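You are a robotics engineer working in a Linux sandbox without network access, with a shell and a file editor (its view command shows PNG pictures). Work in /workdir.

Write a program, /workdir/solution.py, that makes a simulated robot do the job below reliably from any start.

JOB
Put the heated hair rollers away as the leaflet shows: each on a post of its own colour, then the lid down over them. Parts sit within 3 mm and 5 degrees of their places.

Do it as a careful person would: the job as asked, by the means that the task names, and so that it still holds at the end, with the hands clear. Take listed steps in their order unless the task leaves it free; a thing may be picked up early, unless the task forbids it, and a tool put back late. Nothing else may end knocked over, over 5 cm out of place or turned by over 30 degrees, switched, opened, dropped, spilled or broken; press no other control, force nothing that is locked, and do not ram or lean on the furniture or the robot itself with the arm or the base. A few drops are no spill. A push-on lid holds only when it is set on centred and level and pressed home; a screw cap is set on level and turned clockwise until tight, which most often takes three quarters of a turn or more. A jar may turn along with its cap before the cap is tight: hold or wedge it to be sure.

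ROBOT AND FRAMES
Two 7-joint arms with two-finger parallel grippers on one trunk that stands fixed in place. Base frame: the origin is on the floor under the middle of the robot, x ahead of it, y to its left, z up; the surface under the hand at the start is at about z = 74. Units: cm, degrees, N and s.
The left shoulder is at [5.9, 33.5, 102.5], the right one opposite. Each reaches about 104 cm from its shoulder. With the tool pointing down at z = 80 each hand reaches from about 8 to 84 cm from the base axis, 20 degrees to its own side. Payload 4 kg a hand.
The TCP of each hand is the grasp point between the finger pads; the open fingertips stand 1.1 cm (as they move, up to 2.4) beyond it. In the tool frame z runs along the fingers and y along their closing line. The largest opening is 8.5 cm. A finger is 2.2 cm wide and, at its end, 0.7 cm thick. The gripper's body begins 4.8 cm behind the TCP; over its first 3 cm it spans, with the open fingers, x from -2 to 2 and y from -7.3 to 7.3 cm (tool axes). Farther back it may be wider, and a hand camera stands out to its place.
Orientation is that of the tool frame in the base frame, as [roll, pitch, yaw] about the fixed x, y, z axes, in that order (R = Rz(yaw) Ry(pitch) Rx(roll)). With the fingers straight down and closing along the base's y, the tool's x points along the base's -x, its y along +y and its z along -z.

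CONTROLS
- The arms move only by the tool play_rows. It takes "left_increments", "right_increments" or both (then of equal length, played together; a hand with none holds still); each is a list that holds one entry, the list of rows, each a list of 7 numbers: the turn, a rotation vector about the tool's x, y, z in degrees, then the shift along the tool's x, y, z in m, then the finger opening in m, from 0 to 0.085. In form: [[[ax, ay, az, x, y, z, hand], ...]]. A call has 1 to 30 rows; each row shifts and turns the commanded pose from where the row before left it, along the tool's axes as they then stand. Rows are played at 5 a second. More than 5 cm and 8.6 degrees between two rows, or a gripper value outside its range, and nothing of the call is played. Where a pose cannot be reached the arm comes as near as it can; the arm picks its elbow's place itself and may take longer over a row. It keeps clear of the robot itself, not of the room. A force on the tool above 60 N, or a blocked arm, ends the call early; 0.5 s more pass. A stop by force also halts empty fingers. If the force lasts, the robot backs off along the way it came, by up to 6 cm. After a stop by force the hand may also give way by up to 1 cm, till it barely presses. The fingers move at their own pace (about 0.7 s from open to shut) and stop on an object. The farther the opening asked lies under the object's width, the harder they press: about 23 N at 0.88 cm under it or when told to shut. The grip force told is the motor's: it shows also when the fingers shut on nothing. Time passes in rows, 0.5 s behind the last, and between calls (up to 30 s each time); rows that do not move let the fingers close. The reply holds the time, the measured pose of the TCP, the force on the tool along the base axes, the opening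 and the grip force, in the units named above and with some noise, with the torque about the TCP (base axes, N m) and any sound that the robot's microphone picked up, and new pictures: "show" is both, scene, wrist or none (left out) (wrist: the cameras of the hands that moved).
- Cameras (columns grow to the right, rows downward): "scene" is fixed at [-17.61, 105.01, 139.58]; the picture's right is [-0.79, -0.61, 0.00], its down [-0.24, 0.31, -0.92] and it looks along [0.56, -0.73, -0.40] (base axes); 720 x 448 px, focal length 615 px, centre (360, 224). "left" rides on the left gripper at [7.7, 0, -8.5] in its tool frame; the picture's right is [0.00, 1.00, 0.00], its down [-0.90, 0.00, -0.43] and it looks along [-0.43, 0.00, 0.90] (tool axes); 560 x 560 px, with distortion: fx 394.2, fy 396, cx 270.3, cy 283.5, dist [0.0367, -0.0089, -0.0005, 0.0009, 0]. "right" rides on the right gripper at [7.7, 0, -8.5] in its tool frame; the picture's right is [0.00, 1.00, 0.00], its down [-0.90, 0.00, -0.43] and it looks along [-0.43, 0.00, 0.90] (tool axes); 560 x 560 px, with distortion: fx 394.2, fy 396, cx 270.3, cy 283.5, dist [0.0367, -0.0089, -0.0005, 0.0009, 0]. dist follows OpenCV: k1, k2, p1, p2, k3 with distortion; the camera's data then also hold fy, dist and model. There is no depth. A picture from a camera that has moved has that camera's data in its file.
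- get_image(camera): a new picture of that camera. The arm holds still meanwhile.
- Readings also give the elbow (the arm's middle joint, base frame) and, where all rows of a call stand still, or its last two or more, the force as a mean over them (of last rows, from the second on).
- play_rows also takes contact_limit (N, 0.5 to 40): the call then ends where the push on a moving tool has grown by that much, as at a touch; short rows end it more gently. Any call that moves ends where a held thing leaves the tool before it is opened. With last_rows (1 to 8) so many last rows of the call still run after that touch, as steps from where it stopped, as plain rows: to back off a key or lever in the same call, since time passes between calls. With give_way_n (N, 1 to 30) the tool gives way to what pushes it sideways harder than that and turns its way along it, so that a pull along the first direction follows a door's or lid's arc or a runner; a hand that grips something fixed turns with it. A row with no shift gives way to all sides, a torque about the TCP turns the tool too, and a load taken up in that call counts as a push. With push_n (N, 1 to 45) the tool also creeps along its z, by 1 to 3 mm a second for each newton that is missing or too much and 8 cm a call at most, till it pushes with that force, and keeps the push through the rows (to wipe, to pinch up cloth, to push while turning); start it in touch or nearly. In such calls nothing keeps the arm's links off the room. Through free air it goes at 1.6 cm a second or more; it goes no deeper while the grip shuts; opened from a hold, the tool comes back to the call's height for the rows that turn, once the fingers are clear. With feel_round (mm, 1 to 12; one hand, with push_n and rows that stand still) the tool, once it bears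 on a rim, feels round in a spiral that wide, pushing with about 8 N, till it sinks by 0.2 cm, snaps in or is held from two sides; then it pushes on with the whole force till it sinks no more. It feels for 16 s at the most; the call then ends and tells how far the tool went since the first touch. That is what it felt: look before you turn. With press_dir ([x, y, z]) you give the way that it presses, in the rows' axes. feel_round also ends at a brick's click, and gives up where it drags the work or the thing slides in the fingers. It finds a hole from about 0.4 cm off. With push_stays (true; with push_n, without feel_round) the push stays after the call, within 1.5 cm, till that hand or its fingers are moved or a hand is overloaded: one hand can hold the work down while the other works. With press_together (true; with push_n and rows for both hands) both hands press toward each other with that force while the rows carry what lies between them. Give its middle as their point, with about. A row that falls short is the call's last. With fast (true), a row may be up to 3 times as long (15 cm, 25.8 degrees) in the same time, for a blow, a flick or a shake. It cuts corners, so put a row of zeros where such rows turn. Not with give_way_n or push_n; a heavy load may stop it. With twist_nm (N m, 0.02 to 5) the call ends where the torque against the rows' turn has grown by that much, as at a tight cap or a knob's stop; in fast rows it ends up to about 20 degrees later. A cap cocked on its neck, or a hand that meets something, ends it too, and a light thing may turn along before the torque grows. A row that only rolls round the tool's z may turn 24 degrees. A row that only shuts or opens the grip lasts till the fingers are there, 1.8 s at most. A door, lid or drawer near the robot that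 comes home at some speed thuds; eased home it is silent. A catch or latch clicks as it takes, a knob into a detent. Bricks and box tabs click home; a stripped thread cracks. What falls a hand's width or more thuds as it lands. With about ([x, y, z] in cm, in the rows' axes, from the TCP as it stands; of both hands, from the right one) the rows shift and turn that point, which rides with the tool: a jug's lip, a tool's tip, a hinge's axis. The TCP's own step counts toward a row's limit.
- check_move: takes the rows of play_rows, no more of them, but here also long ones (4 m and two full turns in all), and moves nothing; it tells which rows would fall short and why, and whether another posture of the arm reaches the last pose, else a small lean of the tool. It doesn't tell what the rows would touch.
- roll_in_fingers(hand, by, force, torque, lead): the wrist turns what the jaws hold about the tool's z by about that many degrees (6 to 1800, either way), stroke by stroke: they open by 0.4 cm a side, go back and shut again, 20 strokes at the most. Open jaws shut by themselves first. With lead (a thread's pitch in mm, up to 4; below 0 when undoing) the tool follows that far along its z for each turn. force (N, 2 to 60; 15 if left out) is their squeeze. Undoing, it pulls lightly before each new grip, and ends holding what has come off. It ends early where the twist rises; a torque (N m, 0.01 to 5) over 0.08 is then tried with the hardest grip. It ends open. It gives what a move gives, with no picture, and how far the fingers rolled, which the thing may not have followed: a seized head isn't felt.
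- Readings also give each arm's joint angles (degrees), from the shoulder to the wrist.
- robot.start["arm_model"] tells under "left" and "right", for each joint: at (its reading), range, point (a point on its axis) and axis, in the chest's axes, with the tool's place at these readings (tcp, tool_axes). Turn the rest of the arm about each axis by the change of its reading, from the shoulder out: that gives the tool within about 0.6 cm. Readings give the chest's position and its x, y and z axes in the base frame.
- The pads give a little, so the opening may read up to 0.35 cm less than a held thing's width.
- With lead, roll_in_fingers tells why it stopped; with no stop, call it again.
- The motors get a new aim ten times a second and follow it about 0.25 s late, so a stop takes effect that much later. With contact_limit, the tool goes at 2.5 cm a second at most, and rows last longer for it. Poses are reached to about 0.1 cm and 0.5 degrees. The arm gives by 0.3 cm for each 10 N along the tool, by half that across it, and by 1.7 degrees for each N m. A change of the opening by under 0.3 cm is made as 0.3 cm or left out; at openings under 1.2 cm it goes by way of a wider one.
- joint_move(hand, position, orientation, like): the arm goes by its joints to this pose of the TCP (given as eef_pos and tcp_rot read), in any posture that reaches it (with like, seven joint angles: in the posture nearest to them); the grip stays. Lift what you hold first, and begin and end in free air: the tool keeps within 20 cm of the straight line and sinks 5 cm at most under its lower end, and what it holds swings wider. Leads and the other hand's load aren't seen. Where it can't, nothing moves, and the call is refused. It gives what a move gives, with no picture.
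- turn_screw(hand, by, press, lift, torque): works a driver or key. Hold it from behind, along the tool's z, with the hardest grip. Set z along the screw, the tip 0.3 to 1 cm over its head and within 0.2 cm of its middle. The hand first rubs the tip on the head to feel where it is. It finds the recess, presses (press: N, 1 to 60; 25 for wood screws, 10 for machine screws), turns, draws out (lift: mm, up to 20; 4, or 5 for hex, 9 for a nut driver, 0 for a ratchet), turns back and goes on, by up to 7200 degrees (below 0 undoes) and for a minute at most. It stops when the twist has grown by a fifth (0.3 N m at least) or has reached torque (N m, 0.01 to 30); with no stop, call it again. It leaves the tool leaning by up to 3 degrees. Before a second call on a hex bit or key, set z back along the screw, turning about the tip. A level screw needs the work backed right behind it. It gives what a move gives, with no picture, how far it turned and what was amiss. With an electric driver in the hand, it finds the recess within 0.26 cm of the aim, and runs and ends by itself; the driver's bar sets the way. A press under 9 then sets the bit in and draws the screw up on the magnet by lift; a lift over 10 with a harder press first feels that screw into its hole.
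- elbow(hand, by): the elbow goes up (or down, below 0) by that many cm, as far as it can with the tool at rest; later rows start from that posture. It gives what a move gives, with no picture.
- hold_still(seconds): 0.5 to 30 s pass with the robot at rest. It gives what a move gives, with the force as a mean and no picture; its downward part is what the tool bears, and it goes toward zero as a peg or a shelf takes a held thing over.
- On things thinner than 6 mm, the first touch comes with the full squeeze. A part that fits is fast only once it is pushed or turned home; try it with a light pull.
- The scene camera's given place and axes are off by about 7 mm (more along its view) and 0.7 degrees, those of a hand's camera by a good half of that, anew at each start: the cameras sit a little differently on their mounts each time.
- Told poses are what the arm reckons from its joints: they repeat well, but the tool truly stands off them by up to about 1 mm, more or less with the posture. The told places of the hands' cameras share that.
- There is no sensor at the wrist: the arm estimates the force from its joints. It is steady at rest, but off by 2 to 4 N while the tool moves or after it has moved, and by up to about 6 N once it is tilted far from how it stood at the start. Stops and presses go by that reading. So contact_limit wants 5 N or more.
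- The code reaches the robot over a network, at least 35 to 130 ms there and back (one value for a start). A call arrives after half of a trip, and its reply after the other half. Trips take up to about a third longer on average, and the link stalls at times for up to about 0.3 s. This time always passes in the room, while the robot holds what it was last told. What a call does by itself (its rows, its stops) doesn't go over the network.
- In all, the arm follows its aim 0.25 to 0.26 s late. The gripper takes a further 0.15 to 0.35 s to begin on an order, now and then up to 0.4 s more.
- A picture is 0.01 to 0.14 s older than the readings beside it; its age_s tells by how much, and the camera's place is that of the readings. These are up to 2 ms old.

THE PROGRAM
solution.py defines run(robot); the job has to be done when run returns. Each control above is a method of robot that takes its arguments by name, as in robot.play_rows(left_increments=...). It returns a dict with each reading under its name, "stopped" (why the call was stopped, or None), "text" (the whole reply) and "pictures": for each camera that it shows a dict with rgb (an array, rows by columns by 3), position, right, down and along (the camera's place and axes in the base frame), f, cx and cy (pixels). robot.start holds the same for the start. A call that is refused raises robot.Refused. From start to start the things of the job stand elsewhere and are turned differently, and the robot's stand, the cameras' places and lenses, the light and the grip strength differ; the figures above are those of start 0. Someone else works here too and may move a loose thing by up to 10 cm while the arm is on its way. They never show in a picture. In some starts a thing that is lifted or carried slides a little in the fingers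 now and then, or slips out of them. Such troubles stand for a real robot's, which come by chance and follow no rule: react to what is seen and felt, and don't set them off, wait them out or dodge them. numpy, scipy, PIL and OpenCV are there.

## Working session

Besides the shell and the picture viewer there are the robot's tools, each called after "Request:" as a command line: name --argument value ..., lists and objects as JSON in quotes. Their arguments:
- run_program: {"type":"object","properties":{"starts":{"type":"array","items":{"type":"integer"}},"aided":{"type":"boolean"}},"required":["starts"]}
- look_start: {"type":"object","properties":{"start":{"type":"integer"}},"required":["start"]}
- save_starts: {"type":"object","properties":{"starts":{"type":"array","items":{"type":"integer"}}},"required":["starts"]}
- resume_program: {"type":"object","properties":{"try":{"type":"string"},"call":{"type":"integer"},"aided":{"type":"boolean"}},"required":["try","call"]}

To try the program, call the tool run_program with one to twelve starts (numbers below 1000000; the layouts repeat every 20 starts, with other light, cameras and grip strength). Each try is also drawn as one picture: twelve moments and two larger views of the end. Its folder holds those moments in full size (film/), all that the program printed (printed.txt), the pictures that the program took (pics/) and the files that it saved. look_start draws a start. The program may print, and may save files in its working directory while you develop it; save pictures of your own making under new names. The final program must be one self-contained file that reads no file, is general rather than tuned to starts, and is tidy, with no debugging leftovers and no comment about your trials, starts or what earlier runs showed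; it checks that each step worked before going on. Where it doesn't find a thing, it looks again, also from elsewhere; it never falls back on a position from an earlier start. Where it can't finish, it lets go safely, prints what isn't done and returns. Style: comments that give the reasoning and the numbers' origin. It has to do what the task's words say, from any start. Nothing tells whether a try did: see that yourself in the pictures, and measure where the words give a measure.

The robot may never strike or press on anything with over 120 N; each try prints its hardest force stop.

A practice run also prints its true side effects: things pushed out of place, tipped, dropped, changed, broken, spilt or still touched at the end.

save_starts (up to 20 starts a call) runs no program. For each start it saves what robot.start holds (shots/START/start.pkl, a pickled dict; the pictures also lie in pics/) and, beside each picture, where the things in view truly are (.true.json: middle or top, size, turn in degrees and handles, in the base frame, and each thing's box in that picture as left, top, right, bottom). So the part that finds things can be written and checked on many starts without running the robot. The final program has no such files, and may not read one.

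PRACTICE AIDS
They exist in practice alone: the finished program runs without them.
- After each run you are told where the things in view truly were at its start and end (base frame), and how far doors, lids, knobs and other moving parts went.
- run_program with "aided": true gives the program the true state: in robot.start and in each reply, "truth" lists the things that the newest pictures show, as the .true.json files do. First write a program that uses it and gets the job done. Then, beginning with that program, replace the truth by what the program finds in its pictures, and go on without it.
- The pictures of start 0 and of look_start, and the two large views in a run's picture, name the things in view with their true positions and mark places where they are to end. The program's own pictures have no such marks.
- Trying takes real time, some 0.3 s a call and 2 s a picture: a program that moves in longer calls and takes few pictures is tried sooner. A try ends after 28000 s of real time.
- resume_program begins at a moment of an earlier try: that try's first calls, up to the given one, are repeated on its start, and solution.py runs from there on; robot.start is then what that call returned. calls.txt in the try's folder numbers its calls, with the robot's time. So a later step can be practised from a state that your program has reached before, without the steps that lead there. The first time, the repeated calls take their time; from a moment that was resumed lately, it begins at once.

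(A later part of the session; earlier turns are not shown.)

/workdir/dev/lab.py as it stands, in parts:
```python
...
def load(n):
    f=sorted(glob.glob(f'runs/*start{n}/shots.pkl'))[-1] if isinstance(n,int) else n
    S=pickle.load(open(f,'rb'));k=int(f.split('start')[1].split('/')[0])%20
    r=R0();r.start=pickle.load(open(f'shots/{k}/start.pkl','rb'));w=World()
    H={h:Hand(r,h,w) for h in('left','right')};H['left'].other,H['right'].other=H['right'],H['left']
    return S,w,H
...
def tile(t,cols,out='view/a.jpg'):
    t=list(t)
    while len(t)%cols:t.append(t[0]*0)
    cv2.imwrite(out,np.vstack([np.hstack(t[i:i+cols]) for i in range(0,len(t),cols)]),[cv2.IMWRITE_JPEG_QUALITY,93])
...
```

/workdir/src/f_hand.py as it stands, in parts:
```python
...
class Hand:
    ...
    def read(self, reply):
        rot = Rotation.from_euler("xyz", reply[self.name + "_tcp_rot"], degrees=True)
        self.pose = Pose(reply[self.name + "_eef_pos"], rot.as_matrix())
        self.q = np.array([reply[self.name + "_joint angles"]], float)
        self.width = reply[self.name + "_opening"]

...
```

Request:
run_program --starts '[72,74,75,76,77,78]' --aided true

```text
start 72: the program ran to its end; ended at 1113 s after 677 calls; force stops 0; side effects: none; picture: runs/011_start72/film.png
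truly, at the start (base frame, cm): roller heater middle [58.5, 10.0, 79.4], turned -90.0 degrees; large purple roller middle [56.7, -23.3, 78.1], turned -150.0 degrees; large purple roller middle [58.0, -14.3, 78.1], turned 82.0 degrees; large purple roller middle [64.0, -14.3, 78.1], turned -90.0 degrees; large purple roller middle [76.7, 2.1, 78.1], turned -53.0 degrees; medium pink roller middle [44.7, -12.9, 77.1], turned 89.0 degrees; medium pink roller middle [43.3, -7.2, 77.1], turned 83.0 degrees; medium pink roller middle [79.7, -19.6, 78.1], turned -46.0 degrees; medium pink roller middle [63.2, -8.5, 78.1], turned 63.0 degrees; small teal roller middle [45.9, 4.6, 77.1], turned -129.0 degrees; small teal roller middle [46.2, -1.8, 77.1], turned -42.0 degrees; small teal roller middle [72.5, -20.0, 78.1], turned 149.0 degrees; small teal roller middle [76.5, -8.6, 78.1], turned 128.0 degrees; small teal roller middle [68.6, -27.0, 77.1], turned -110.0 degrees; clear roller lid middle [64.3, 37.4, 80.3], turned -20.0 degrees; roller board middle [64.0, 10.0, 74.5], turned -90.0 degrees
truly, at the end (base frame, cm): roller heater middle [58.5, 10.0, 79.4], turned -90.0 degrees; large purple roller middle [63.5, 1.8, 82.3], turned -75.0 degrees; large purple roller middle [63.5, 7.2, 82.3], turned -79.0 degrees; large purple roller middle [63.5, 12.7, 82.3], turned -165.0 degrees; large purple roller middle [63.5, 18.2, 82.3], turned -38.0 degrees; medium pink roller middle [58.0, 12.7, 82.3], turned 149.0 degrees; medium pink roller middle [58.0, 18.2, 82.3], turned -148.0 degrees; medium pink roller middle [58.1, 7.2, 82.3], turned -166.0 degrees; medium pink roller middle [58.1, 1.7, 82.3], turned 4.0 degrees; small teal roller middle [53.2, 5.6, 82.3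], turned 162.0 degrees; small teal roller middle [53.2, 14.4, 82.3], turned 35.0 degrees; small teal roller middle [53.2, 18.8, 82.3], turned -171.0 degrees; small teal roller middle [53.2, 1.2, 82.3], turned 67.0 degrees; small teal roller middle [53.2, 10.0, 82.3], turned -140.0 degrees; clear roller lid middle [58.6, 10.1, 83.7], turned -90.0 degrees
[127] DROP [60.75 -0.78 90.21] on the way row 7/13
[132] the purple roller has left the fingers; planning anew
[174] AFTER views 19-23 [] missing 0
[245] DROP [63.5  18.24 90.11] on the way row 10/11
[252] the purple roller has left the fingers; planning anew
[280] AFTER views 33-37 [] missing 0
[338] DROP [50.14 -3.13 90.11] on the way row 9/18
[344] the pink roller has left the fingers; planning anew
[384] AFTER views 45-49 [] missing 0
[479] the pink roller has left the fingers; planning anew
[538] the pink roller has left the fingers; planning anew
[842] DROP [53.25 18.77 87.65] late row 0/1
[845] the teal roller has left the fingers; planning anew
[884] AFTER views 106-110 [] missing 0
[901] DROP [53.19 14.42 87.55] late row 0/1
[905] the teal roller has left the fingers; planning anew
[932] AFTER views 114-118 [] missing 0
[954] DROP [53.19  5.6  90.11] on the way row 12/14
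[960] the teal roller has left the fingers; planning anew
[994] AFTER views 121-125 [] missing 1
[1113] Done: all rollers are on their posts and the lid is down.
[1113] cpu 90 views 145

start 74: the program ran to its end; ended at 613 s after 322 calls; force stops 0; side effects: none; picture: runs/011_start74/film.png
truly, at the start (base frame, cm): roller heater middle [62.2, 20.3, 79.4], turned -22.0 degrees; large purple roller middle [51.9, -1.7, 78.1], turned -115.0 degrees; large purple roller middle [51.5, -9.7, 78.1], turned -131.0 degrees; large purple roller middle [70.0, -20.4, 75.9], turned -102.0 degrees; large purple roller middle [77.2, 2.5, 78.1], turned -90.0 degrees; medium pink roller middle [43.1, 1.2, 77.1], turned -97.0 degrees; medium pink roller middle [57.4, -4.3, 78.1], turned -90.0 degrees; medium pink roller middle [74.3, -3.0, 78.1], turned -94.0 degrees; medium pink roller middle [69.5, -9.6, 78.1], turned 113.0 degrees; small teal roller middle [57.2, -16.5, 77.1], turned 16.0 degrees; small teal roller middle [44.3, 17.9, 77.1], turned -137.0 degrees; small teal roller middle [78.6, -10.2, 78.1], turned 24.0 degrees; small teal roller middle [64.9, -0.9, 78.1], turned 102.0 degrees; small teal roller middle [58.6, 2.1, 78.1], turned -135.0 degrees; clear roller lid middle [66.5, 50.6, 80.3], turned 34.0 degrees; roller board middle [64.0, 20.0, 74.5], turned -90.0 degrees
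truly, at the end (base frame, cm): roller heater middle [62.2, 20.3, 79.4], turned -22.0 degrees; large purple roller middle [64.4, 13.3, 82.3], turned -95.0 degrees; large purple roller middle [56.4, 28.0, 82.3], turned -152.0 degrees; large purple roller middle [66.6, 24.0, 82.3], turned -36.0 degrees; large purple roller middle [71.7, 22.0, 82.3], turned -96.0 degrees; medium pink roller middle [43.1, 1.2, 77.1], turned -97.0 degrees; medium pink roller middle [57.4, -4.3, 78.1], turned -90.0 degrees; medium pink roller middle [74.3, -3.0, 78.1], turned -94.0 degrees; medium pink roller middle [69.5, -9.6, 78.1], turned 113.0 degrees; small teal roller middle [57.2, -16.5, 77.1], turned 16.0 degrees; small teal roller middle [44.3, 17.9, 77.1], turned -137.0 degrees; small teal roller middle [78.6, -10.2, 78.1], turned 24.0 degrees; small teal roller middle [64.9, -0.9, 78.1], turned 102.0 degrees; small teal roller middle [58.6, 2.1, 78.1], turned -135.0 degrees; clear roller lid middle [66.5, 50.6, 80.3], turned 34.0 degrees
[118] DROP [65.06 14.08 90.11] on the way row 9/14
[123] the purple roller has left the fingers; planning anew
[152] AFTER views 15-19 ['large purple roller in heater frame [-5.83 -4.69  7.3 ] tilt 0'] missing 1
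[613] Not done: 1 purple, 4 pink, 5 teal roller(s) not on their posts; the lid is not seen down.
[613] cpu 59 views 66

start 75: the program ran to its end; ended at 941 s after 544 calls; force stops 0; side effects: none; picture: runs/011_start75/film.png
truly, at the start (base frame, cm): roller heater middle [58.5, 0.0, 79.4], turned -90.0 degrees; large purple roller middle [57.7, -16.4, 78.1], turned -34.0 degrees; large purple roller middle [53.5, -23.7, 78.1], turned 159.0 degrees; large purple roller middle [68.7, -25.6, 78.1], turned 171.0 degrees; large purple roller middle [71.6, -19.7, 78.1], turned 163.0 degrees; medium pink roller middle [44.5, -9.2, 77.1], turned 118.0 degrees; medium pink roller middle [51.2, -36.6, 77.1], turned 69.0 degrees; medium pink roller middle [64.4, -38.1, 75.5], turned 180.0 degrees; medium pink roller middle [70.5, -36.8, 77.1], turned 168.0 degrees; small teal roller middle [41.8, -19.1, 77.1], turned 90.0 degrees; small teal roller middle [44.0, -13.6, 77.1], turned -177.0 degrees; small teal roller middle [83.9, -28.6, 75.1], turned -85.0 degrees; small teal roller middle [73.7, -4.4, 78.1], turned 145.0 degrees; small teal roller middle [75.6, -28.5, 78.1], turned 177.0 degrees; clear roller lid middle [65.1, 28.8, 80.3], turned 177.0 degrees; roller board middle [64.0, 0.0, 74.5], turned -90.0 degrees
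truly, at the end (base frame, cm): roller heater middle [58.5, 0.0, 79.4], turned -90.0 degrees; large purple roller middle [63.5, -2.7, 82.3], turned -34.0 degrees; large purple roller middle [63.5, -8.2, 82.3], turned 174.0 degrees; large purple roller middle [63.5, 8.2, 82.3], turned -158.0 degrees; large purple roller middle [63.5, 2.8, 82.3], turned 162.0 degrees; medium pink roller middle [58.1, -8.2, 82.3], turned 87.0 degrees; medium pink roller middle [58.1, 8.3, 82.3], turned 144.0 degrees; medium pink roller middle [58.1, 2.8, 82.3], turned -108.0 degrees; medium pink roller middle [58.0, -2.7, 82.3], turned -129.0 degrees; small teal roller middle [53.2, 4.4, 82.3], turned 135.0 degrees; small teal roller middle [53.2, 8.8, 82.3], turned 178.0 degrees; small teal roller middle [53.2, 0.1, 82.3], turned -41.0 degrees; small teal roller middle [53.2, -8.8, 82.3], turned 160.0 degrees; small teal roller middle [53.2, -4.3, 82.3], turned -137.0 degrees; clear roller lid middle [58.6, 0.0, 83.7], turned 90.0 degrees
[203] DROP [63.46  8.41 90.17] on the way row 13/14
[209] the purple roller has left the fingers; planning anew
[253] AFTER views 26-30 [] missing 0
[365] FEEL
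[437] DROP [58.13 -2.74 87.39] late row 0/1
[441] the pink roller has left the fingers; planning anew
[484] AFTER views 54-58 [] missing 0
[653] DROP [53.09  8.68 87.47] late row 0/1
[656] the teal roller has left the fingers; planning anew
[687] AFTER views 82-86 [] missing 0
[941] Done: all rollers are on their posts and the lid is down.
[941] cpu 88 views 115

start 76: the program ran to its end; ended at 1628 s after 947 calls; force stops 0; side effects: none; picture: runs/011_start76/film.png
truly, at the start (base frame, cm): roller heater middle [58.5, 10.0, 79.4], turned -90.0 degrees; large purple roller middle [44.6, -4.2, 77.1], turned 0.0 degrees; large purple roller middle [53.7, -30.2, 75.9], turned 175.0 degrees; large purple roller middle [64.0, -14.3, 78.1], turned -90.0 degrees; large purple roller middle [71.0, 2.9, 78.1], turned -3.0 degrees; medium pink roller middle [48.1, -10.3, 78.1], turned 11.0 degrees; medium pink roller middle [44.7, 12.8, 77.1], turned -110.0 degrees; medium pink roller middle [69.3, -20.4, 78.1], turned 93.0 degrees; medium pink roller middle [83.6, -24.0, 75.5], turned 90.0 degrees; small teal roller middle [52.9, -5.4, 78.1], turned 151.0 degrees; small teal roller middle [57.0, -19.2, 78.1], turned 94.0 degrees; small teal roller middle [58.7, -10.1, 78.1], turned -120.0 degrees; small teal roller middle [72.4, 15.0, 78.1], turned 48.0 degrees; small teal roller middle [70.0, -28.1, 75.1], turned -1.0 degrees; clear roller lid middle [66.8, 39.5, 80.3], turned 102.0 degrees; roller board middle [64.0, 10.0, 74.5], turned -90.0 degrees
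truly, at the end (base frame, cm): roller heater middle [58.5, 10.0, 79.4], turned -90.0 degrees; large purple roller middle [63.5, 18.2, 82.3], turned 60.0 degrees; large purple roller middle [63.5, 7.2, 82.3], turned 124.0 degrees; large purple roller middle [63.5, 12.7, 82.3], turned -93.0 degrees; large purple roller middle [63.5, 1.7, 82.3], turned -3.0 degrees; medium pink roller middle [58.1, 1.8, 82.3], turned -5.0 degrees; medium pink roller middle [58.1, 18.2, 82.3], turned -115.0 degrees; medium pink roller middle [59.0, -6.8, 78.1], turned 15.0 degrees; medium pink roller middle [58.1, 7.2, 82.3], turned 101.0 degrees; small teal roller middle [42.0, -6.3, 77.1], turned 153.0 degrees; small teal roller middle [57.0, -19.2, 78.1], turned 94.0 degrees; small teal roller middle [59.0, -14.3, 76.1], turned -175.0 degrees; small teal roller middle [72.4, 15.0, 78.1], turned 48.0 degrees; small teal roller middle [70.0, -28.1, 75.1], turned -1.0 degrees; clear roller lid middle [66.8, 39.5, 80.3], turned 102.0 degrees
[146] what was to be gripped is not seen where it was; planning anew
[328] the purple roller has left the fingers; planning anew
[406] the purple roller has left the fingers; planning anew
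[547] DROP [54.07 -3.12 90.1 ] on the way row 6/10
[552] the pink roller has left the fingers; planning anew
[584] AFTER views 65-69 ['small teal roller in heater frame [ -5.69 -15.19   3.04] tilt 0'] missing 0
[625] DROP [58.03  1.85 90.1 ] on the way row 16/18
[632] the pink roller has left the fingers; planning anew
[669] AFTER views 74-78 ['medium pink roller in heater frame [  0.39 -16.71   3.04] tilt 180', 'small teal roller in heater frame [ -5.7  -15.19   3.05] tilt 0'] missing 1
[863] what was to be gripped is not seen where it was; planning anew
[888] what was to be gripped is not seen where it was; planning anew
[898] what was to be gripped is not seen where it was; planning anew
[914] what was to be gripped is not seen where it was; planning anew
[1135] what was to be gripped is not seen where it was; planning anew
[1145] what was to be gripped is not seen where it was; planning anew
[1200] what was to be gripped is not seen where it was; planning anew
[1212] what was to be gripped is not seen where it was; planning anew
[1223] what was to be gripped is not seen where it was; planning anew
[1239] what was to be gripped is not seen where it was; planning anew
[1250] what was to be gripped is not seen where it was; planning anew
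[1297] what was to be gripped is not seen where it was; planning anew
[1628] Not done: 1 pink, 5 teal roller(s) not on their posts; the lid is not seen down.
[1628] cpu 153 views 200

start 77: the program ran to its end; ended at 739 s after 434 calls; force stops 0; side effects: none; picture: runs/011_start77/film.png
truly, at the start (base frame, cm): roller heater middle [58.5, 10.0, 79.4], turned -90.0 degrees; large purple roller middle [44.5, -7.7, 77.1], turned 122.0 degrees; large purple roller middle [51.0, -16.9, 78.1], turned 85.0 degrees; large purple roller middle [63.7, -10.8, 78.1], turned -147.0 degrees; large purple roller middle [78.2, 16.5, 78.1], turned -149.0 degrees; medium pink roller middle [52.1, -23.9, 78.1], turned -52.0 degrees; medium pink roller middle [57.4, -14.3, 78.1], turned -90.0 degrees; medium pink roller middle [78.4, -24.0, 78.1], turned 167.0 degrees; medium pink roller middle [64.0, -24.2, 78.1], turned 16.0 degrees; small teal roller middle [45.0, 2.3, 77.1], turned -8.0 degrees; small teal roller middle [53.5, -8.3, 78.1], turned -135.0 degrees; small teal roller middle [77.8, -18.9, 78.1], turned -123.0 degrees; small teal roller middle [71.2, 11.5, 78.1], turned -116.0 degrees; small teal roller middle [73.6, -16.3, 78.1], turned 91.0 degrees; clear roller lid middle [62.5, 35.5, 80.3], turned 0.0 degrees; roller board middle [64.0, 10.0, 74.5], turned -90.0 degrees
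truly, at the end (base frame, cm): roller heater middle [58.5, 10.0, 79.4], turned -90.0 degrees; large purple roller middle [63.5, 12.8, 82.3], turned 167.0 degrees; large purple roller middle [63.5, 7.3, 82.3], turned 86.0 degrees; large purple roller middle [63.5, 1.8, 82.3], turned -147.0 degrees; large purple roller middle [63.5, 18.3, 82.3], turned 167.0 degrees; medium pink roller middle [58.1, 12.7, 82.3], turned 37.0 degrees; medium pink roller middle [58.1, 7.3, 82.3], turned -58.0 degrees; medium pink roller middle [58.1, 18.2, 82.3], turned -179.0 degrees; medium pink roller middle [58.1, 1.7, 82.3], turned 78.0 degrees; small teal roller middle [53.2, 1.2, 82.3], turned -8.0 degrees; small teal roller middle [53.2, 5.6, 82.3], turned -13.0 degrees; small teal roller middle [53.2, 14.4, 82.3], turned -79.0 degrees; small teal roller middle [53.1, 10.0, 82.3], turned -57.0 degrees; small teal roller middle [53.2, 18.8, 82.3], turned 120.0 degrees; clear roller lid middle [58.6, 10.1, 83.7], turned 90.0 degrees
[366] DROP [58.05 18.27 87.52] late row 0/1
[369] the pink roller has left the fingers; planning anew
[412] AFTER views 50-54 [] missing 0
[434] DROP [53.25 10.05 90.1 ] on the way row 14/16
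[440] the teal roller has left the fingers; planning anew
[477] AFTER views 57-61 ['small teal roller in heater frame [-5.35 -1.94  7.27] tilt 0'] missing 0
[594] DROP [53.14  5.58 90.18] on the way row 8/9
[600] the teal roller has left the fingers; planning anew
[639] AFTER views 79-83 [] missing 0
[739] Done: all rollers are on their posts and the lid is down.
[739] cpu 65 views 97

start 78: the program ran to its end; ended at 735 s after 437 calls; force stops 0; side effects: none; picture: runs/011_start78/film.png
truly, at the start (base frame, cm): roller heater middle [61.2, 4.7, 79.4], turned 157.0 degrees; large purple roller middle [42.1, -15.9, 77.1], turned 73.0 degrees; large purple roller middle [57.4, -26.1, 78.1], turned -90.0 degrees; large purple roller middle [66.3, -18.6, 78.1], turned -59.0 degrees; large purple roller middle [76.1, -15.6, 78.1], turned 154.0 degrees; medium pink roller middle [50.8, -26.1, 78.1], turned -90.0 degrees; medium pink roller middle [57.4, -19.3, 78.1], turned -90.0 degrees; medium pink roller middle [61.6, -31.6, 77.1], turned -84.0 degrees; medium pink roller middle [79.7, -28.6, 78.1], turned 74.0 degrees; small teal roller middle [48.5, -19.0, 78.1], turned -115.0 degrees; small teal roller middle [52.8, -21.8, 78.1], turned -173.0 degrees; small teal roller middle [58.9, -14.6, 78.1], turned -77.0 degrees; small teal roller middle [70.6, -12.5, 78.1], turned -90.0 degrees; small teal roller middle [74.1, -26.1, 78.1], turned 41.0 degrees; clear roller lid middle [69.3, 31.9, 80.3], turned -83.0 degrees; roller board middle [64.0, 5.0, 74.5], turned -90.0 degrees
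truly, at the end (base frame, cm): roller heater middle [61.2, 4.7, 79.4], turned 157.0 degrees; large purple roller middle [56.7, 1.3, 82.3], turned 50.0 degrees; large purple roller middle [51.7, 3.4, 82.3], turned -38.0 degrees; large purple roller middle [61.7, -1.0, 82.3], turned -7.0 degrees; large purple roller middle [66.8, -3.1, 82.3], turned 132.0 degrees; medium pink roller middle [58.8, 6.2, 82.3], turned -126.0 degrees; medium pink roller middle [69.0, 1.8, 82.3], turned -72.0 degrees; medium pink roller middle [53.8, 8.4, 82.3], turned 13.0 degrees; medium pink roller middle [63.9, 4.0, 82.3], turned 96.0 degrees; small teal roller middle [67.1, 5.8, 80.3], turned -109.0 degrees; small teal roller middle [61.2, 4.9, 80.3], turned 171.0 degrees; small teal roller middle [55.2, 13.1, 82.3], turned -70.0 degrees; small teal roller middle [59.2, 11.3, 82.3], turned 160.0 degrees; small teal roller middle [63.3, 9.6, 82.3], turned 62.0 degrees; clear roller lid middle [69.3, 31.9, 80.3], turned -83.0 degrees
[260] DROP [68.85  1.92 87.62] late row 0/1
[263] the pink roller has left the fingers; planning anew
[306] AFTER views 40-44 [] missing 0
[432] DROP [61.23  3.28 90.17] on the way row 11/15
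[438] the teal roller has left the fingers; planning anew
[479] AFTER views 62-66 ['small teal roller in heater frame [-0.34  0.14  5.3 ] tilt 90'] missing 0
[505] DROP [63.29  9.62 90.14] on the way row 14/15
[510] the teal roller has left the fingers; planning anew
[552] AFTER views 70-74 ['small teal roller in heater frame [-4.13  2.1   8.12] tilt 47', 'small teal roller in heater frame [-0.27 -0.06  5.32] tilt 90'] missing 0
[677] DROP [59.24 11.47 87.62] late row 0/1
[680] the teal roller has left the fingers; planning anew
[727] AFTER views 90-94 ['small teal roller in heater frame [-3.4   5.04  5.32] tilt 90', 'small teal roller in heater frame [-0.26 -0.03  5.32] tilt 90'] missing 0
[735] Not done: 2 teal roller(s) not on their posts; the lid is not seen down.
[735] cpu 66 views 95
```

```bash
cd /workdir && ls -la runs/011*/shots.pkl && export OMP_NUM_THREADS=1 && cat > dev/n0.py <<'E'
# keep the survey views after each drop in small files
import pickle,glob,re,sys
for f in sorted(glob.glob(f'runs/{sys.argv[1]}*/shots.pkl')):
    S=pickle.load(open(f,'rb'));n=f.split('start')[1].split('/')[0]
    for a,b,rest in re.findall(r'AFTER views (\d+)-(\d+) (.*)',open(f.replace('shots.pkl','printed.txt')).read()):
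        pickle.dump(S[int(a):int(b)+2],open(f'cases/start{n}/{sys.argv[1]}_{a}.pkl','wb')) if not __import__('os').makedirs(f'cases/start{n}',exist_ok=True) else 0
E
python dev/n0.py 011; ls cases/*; python - <<'E'
exec(open('dev/lab2.py').read())
t=[]
for f in ('start74/011_15','start76/011_74','start78/011_70','start78/011_90'):
    S,w,H=load(f'cases/{f}.pkl');t+=[cv2.resize(cv2.imdecode(S[i]['pic']['rgb'],1)[:,:,::-1],(440,440)) for i in (0,1,2,3)]
tile(t,4)
E
```

```text
-rw-r--r-- 1 agent agent 60734961 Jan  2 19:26 runs/011_start72/shots.pkl
-rw-r--r-- 1 agent agent 26505971 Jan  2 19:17 runs/011_start74/shots.pkl
-rw-r--r-- 1 agent agent 45210454 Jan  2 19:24 runs/011_start75/shots.pkl
-rw-r--r-- 1 agent agent 85423919 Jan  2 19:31 runs/011_start76/shots.pkl
-rw-r--r-- 1 agent agent 40554069 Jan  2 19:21 runs/011_start77/shots.pkl
-rw-r--r-- 1 agent agent 43351945 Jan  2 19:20 runs/011_start78/shots.pkl
cases/start72:
011_106.pkl
011_114.pkl
011_121.pkl
011_19.pkl
011_33.pkl
011_45.pkl

cases/start74:
011_15.pkl

cases/start75:
011_26.pkl
011_54.pkl
011_82.pkl

cases/start76:
011_65.pkl
011_74.pkl

cases/start77:
011_50.pkl
011_57.pkl
011_79.pkl

cases/start78:
011_40.pkl
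011_62.pkl
011_70.pkl
011_90.pkl
```

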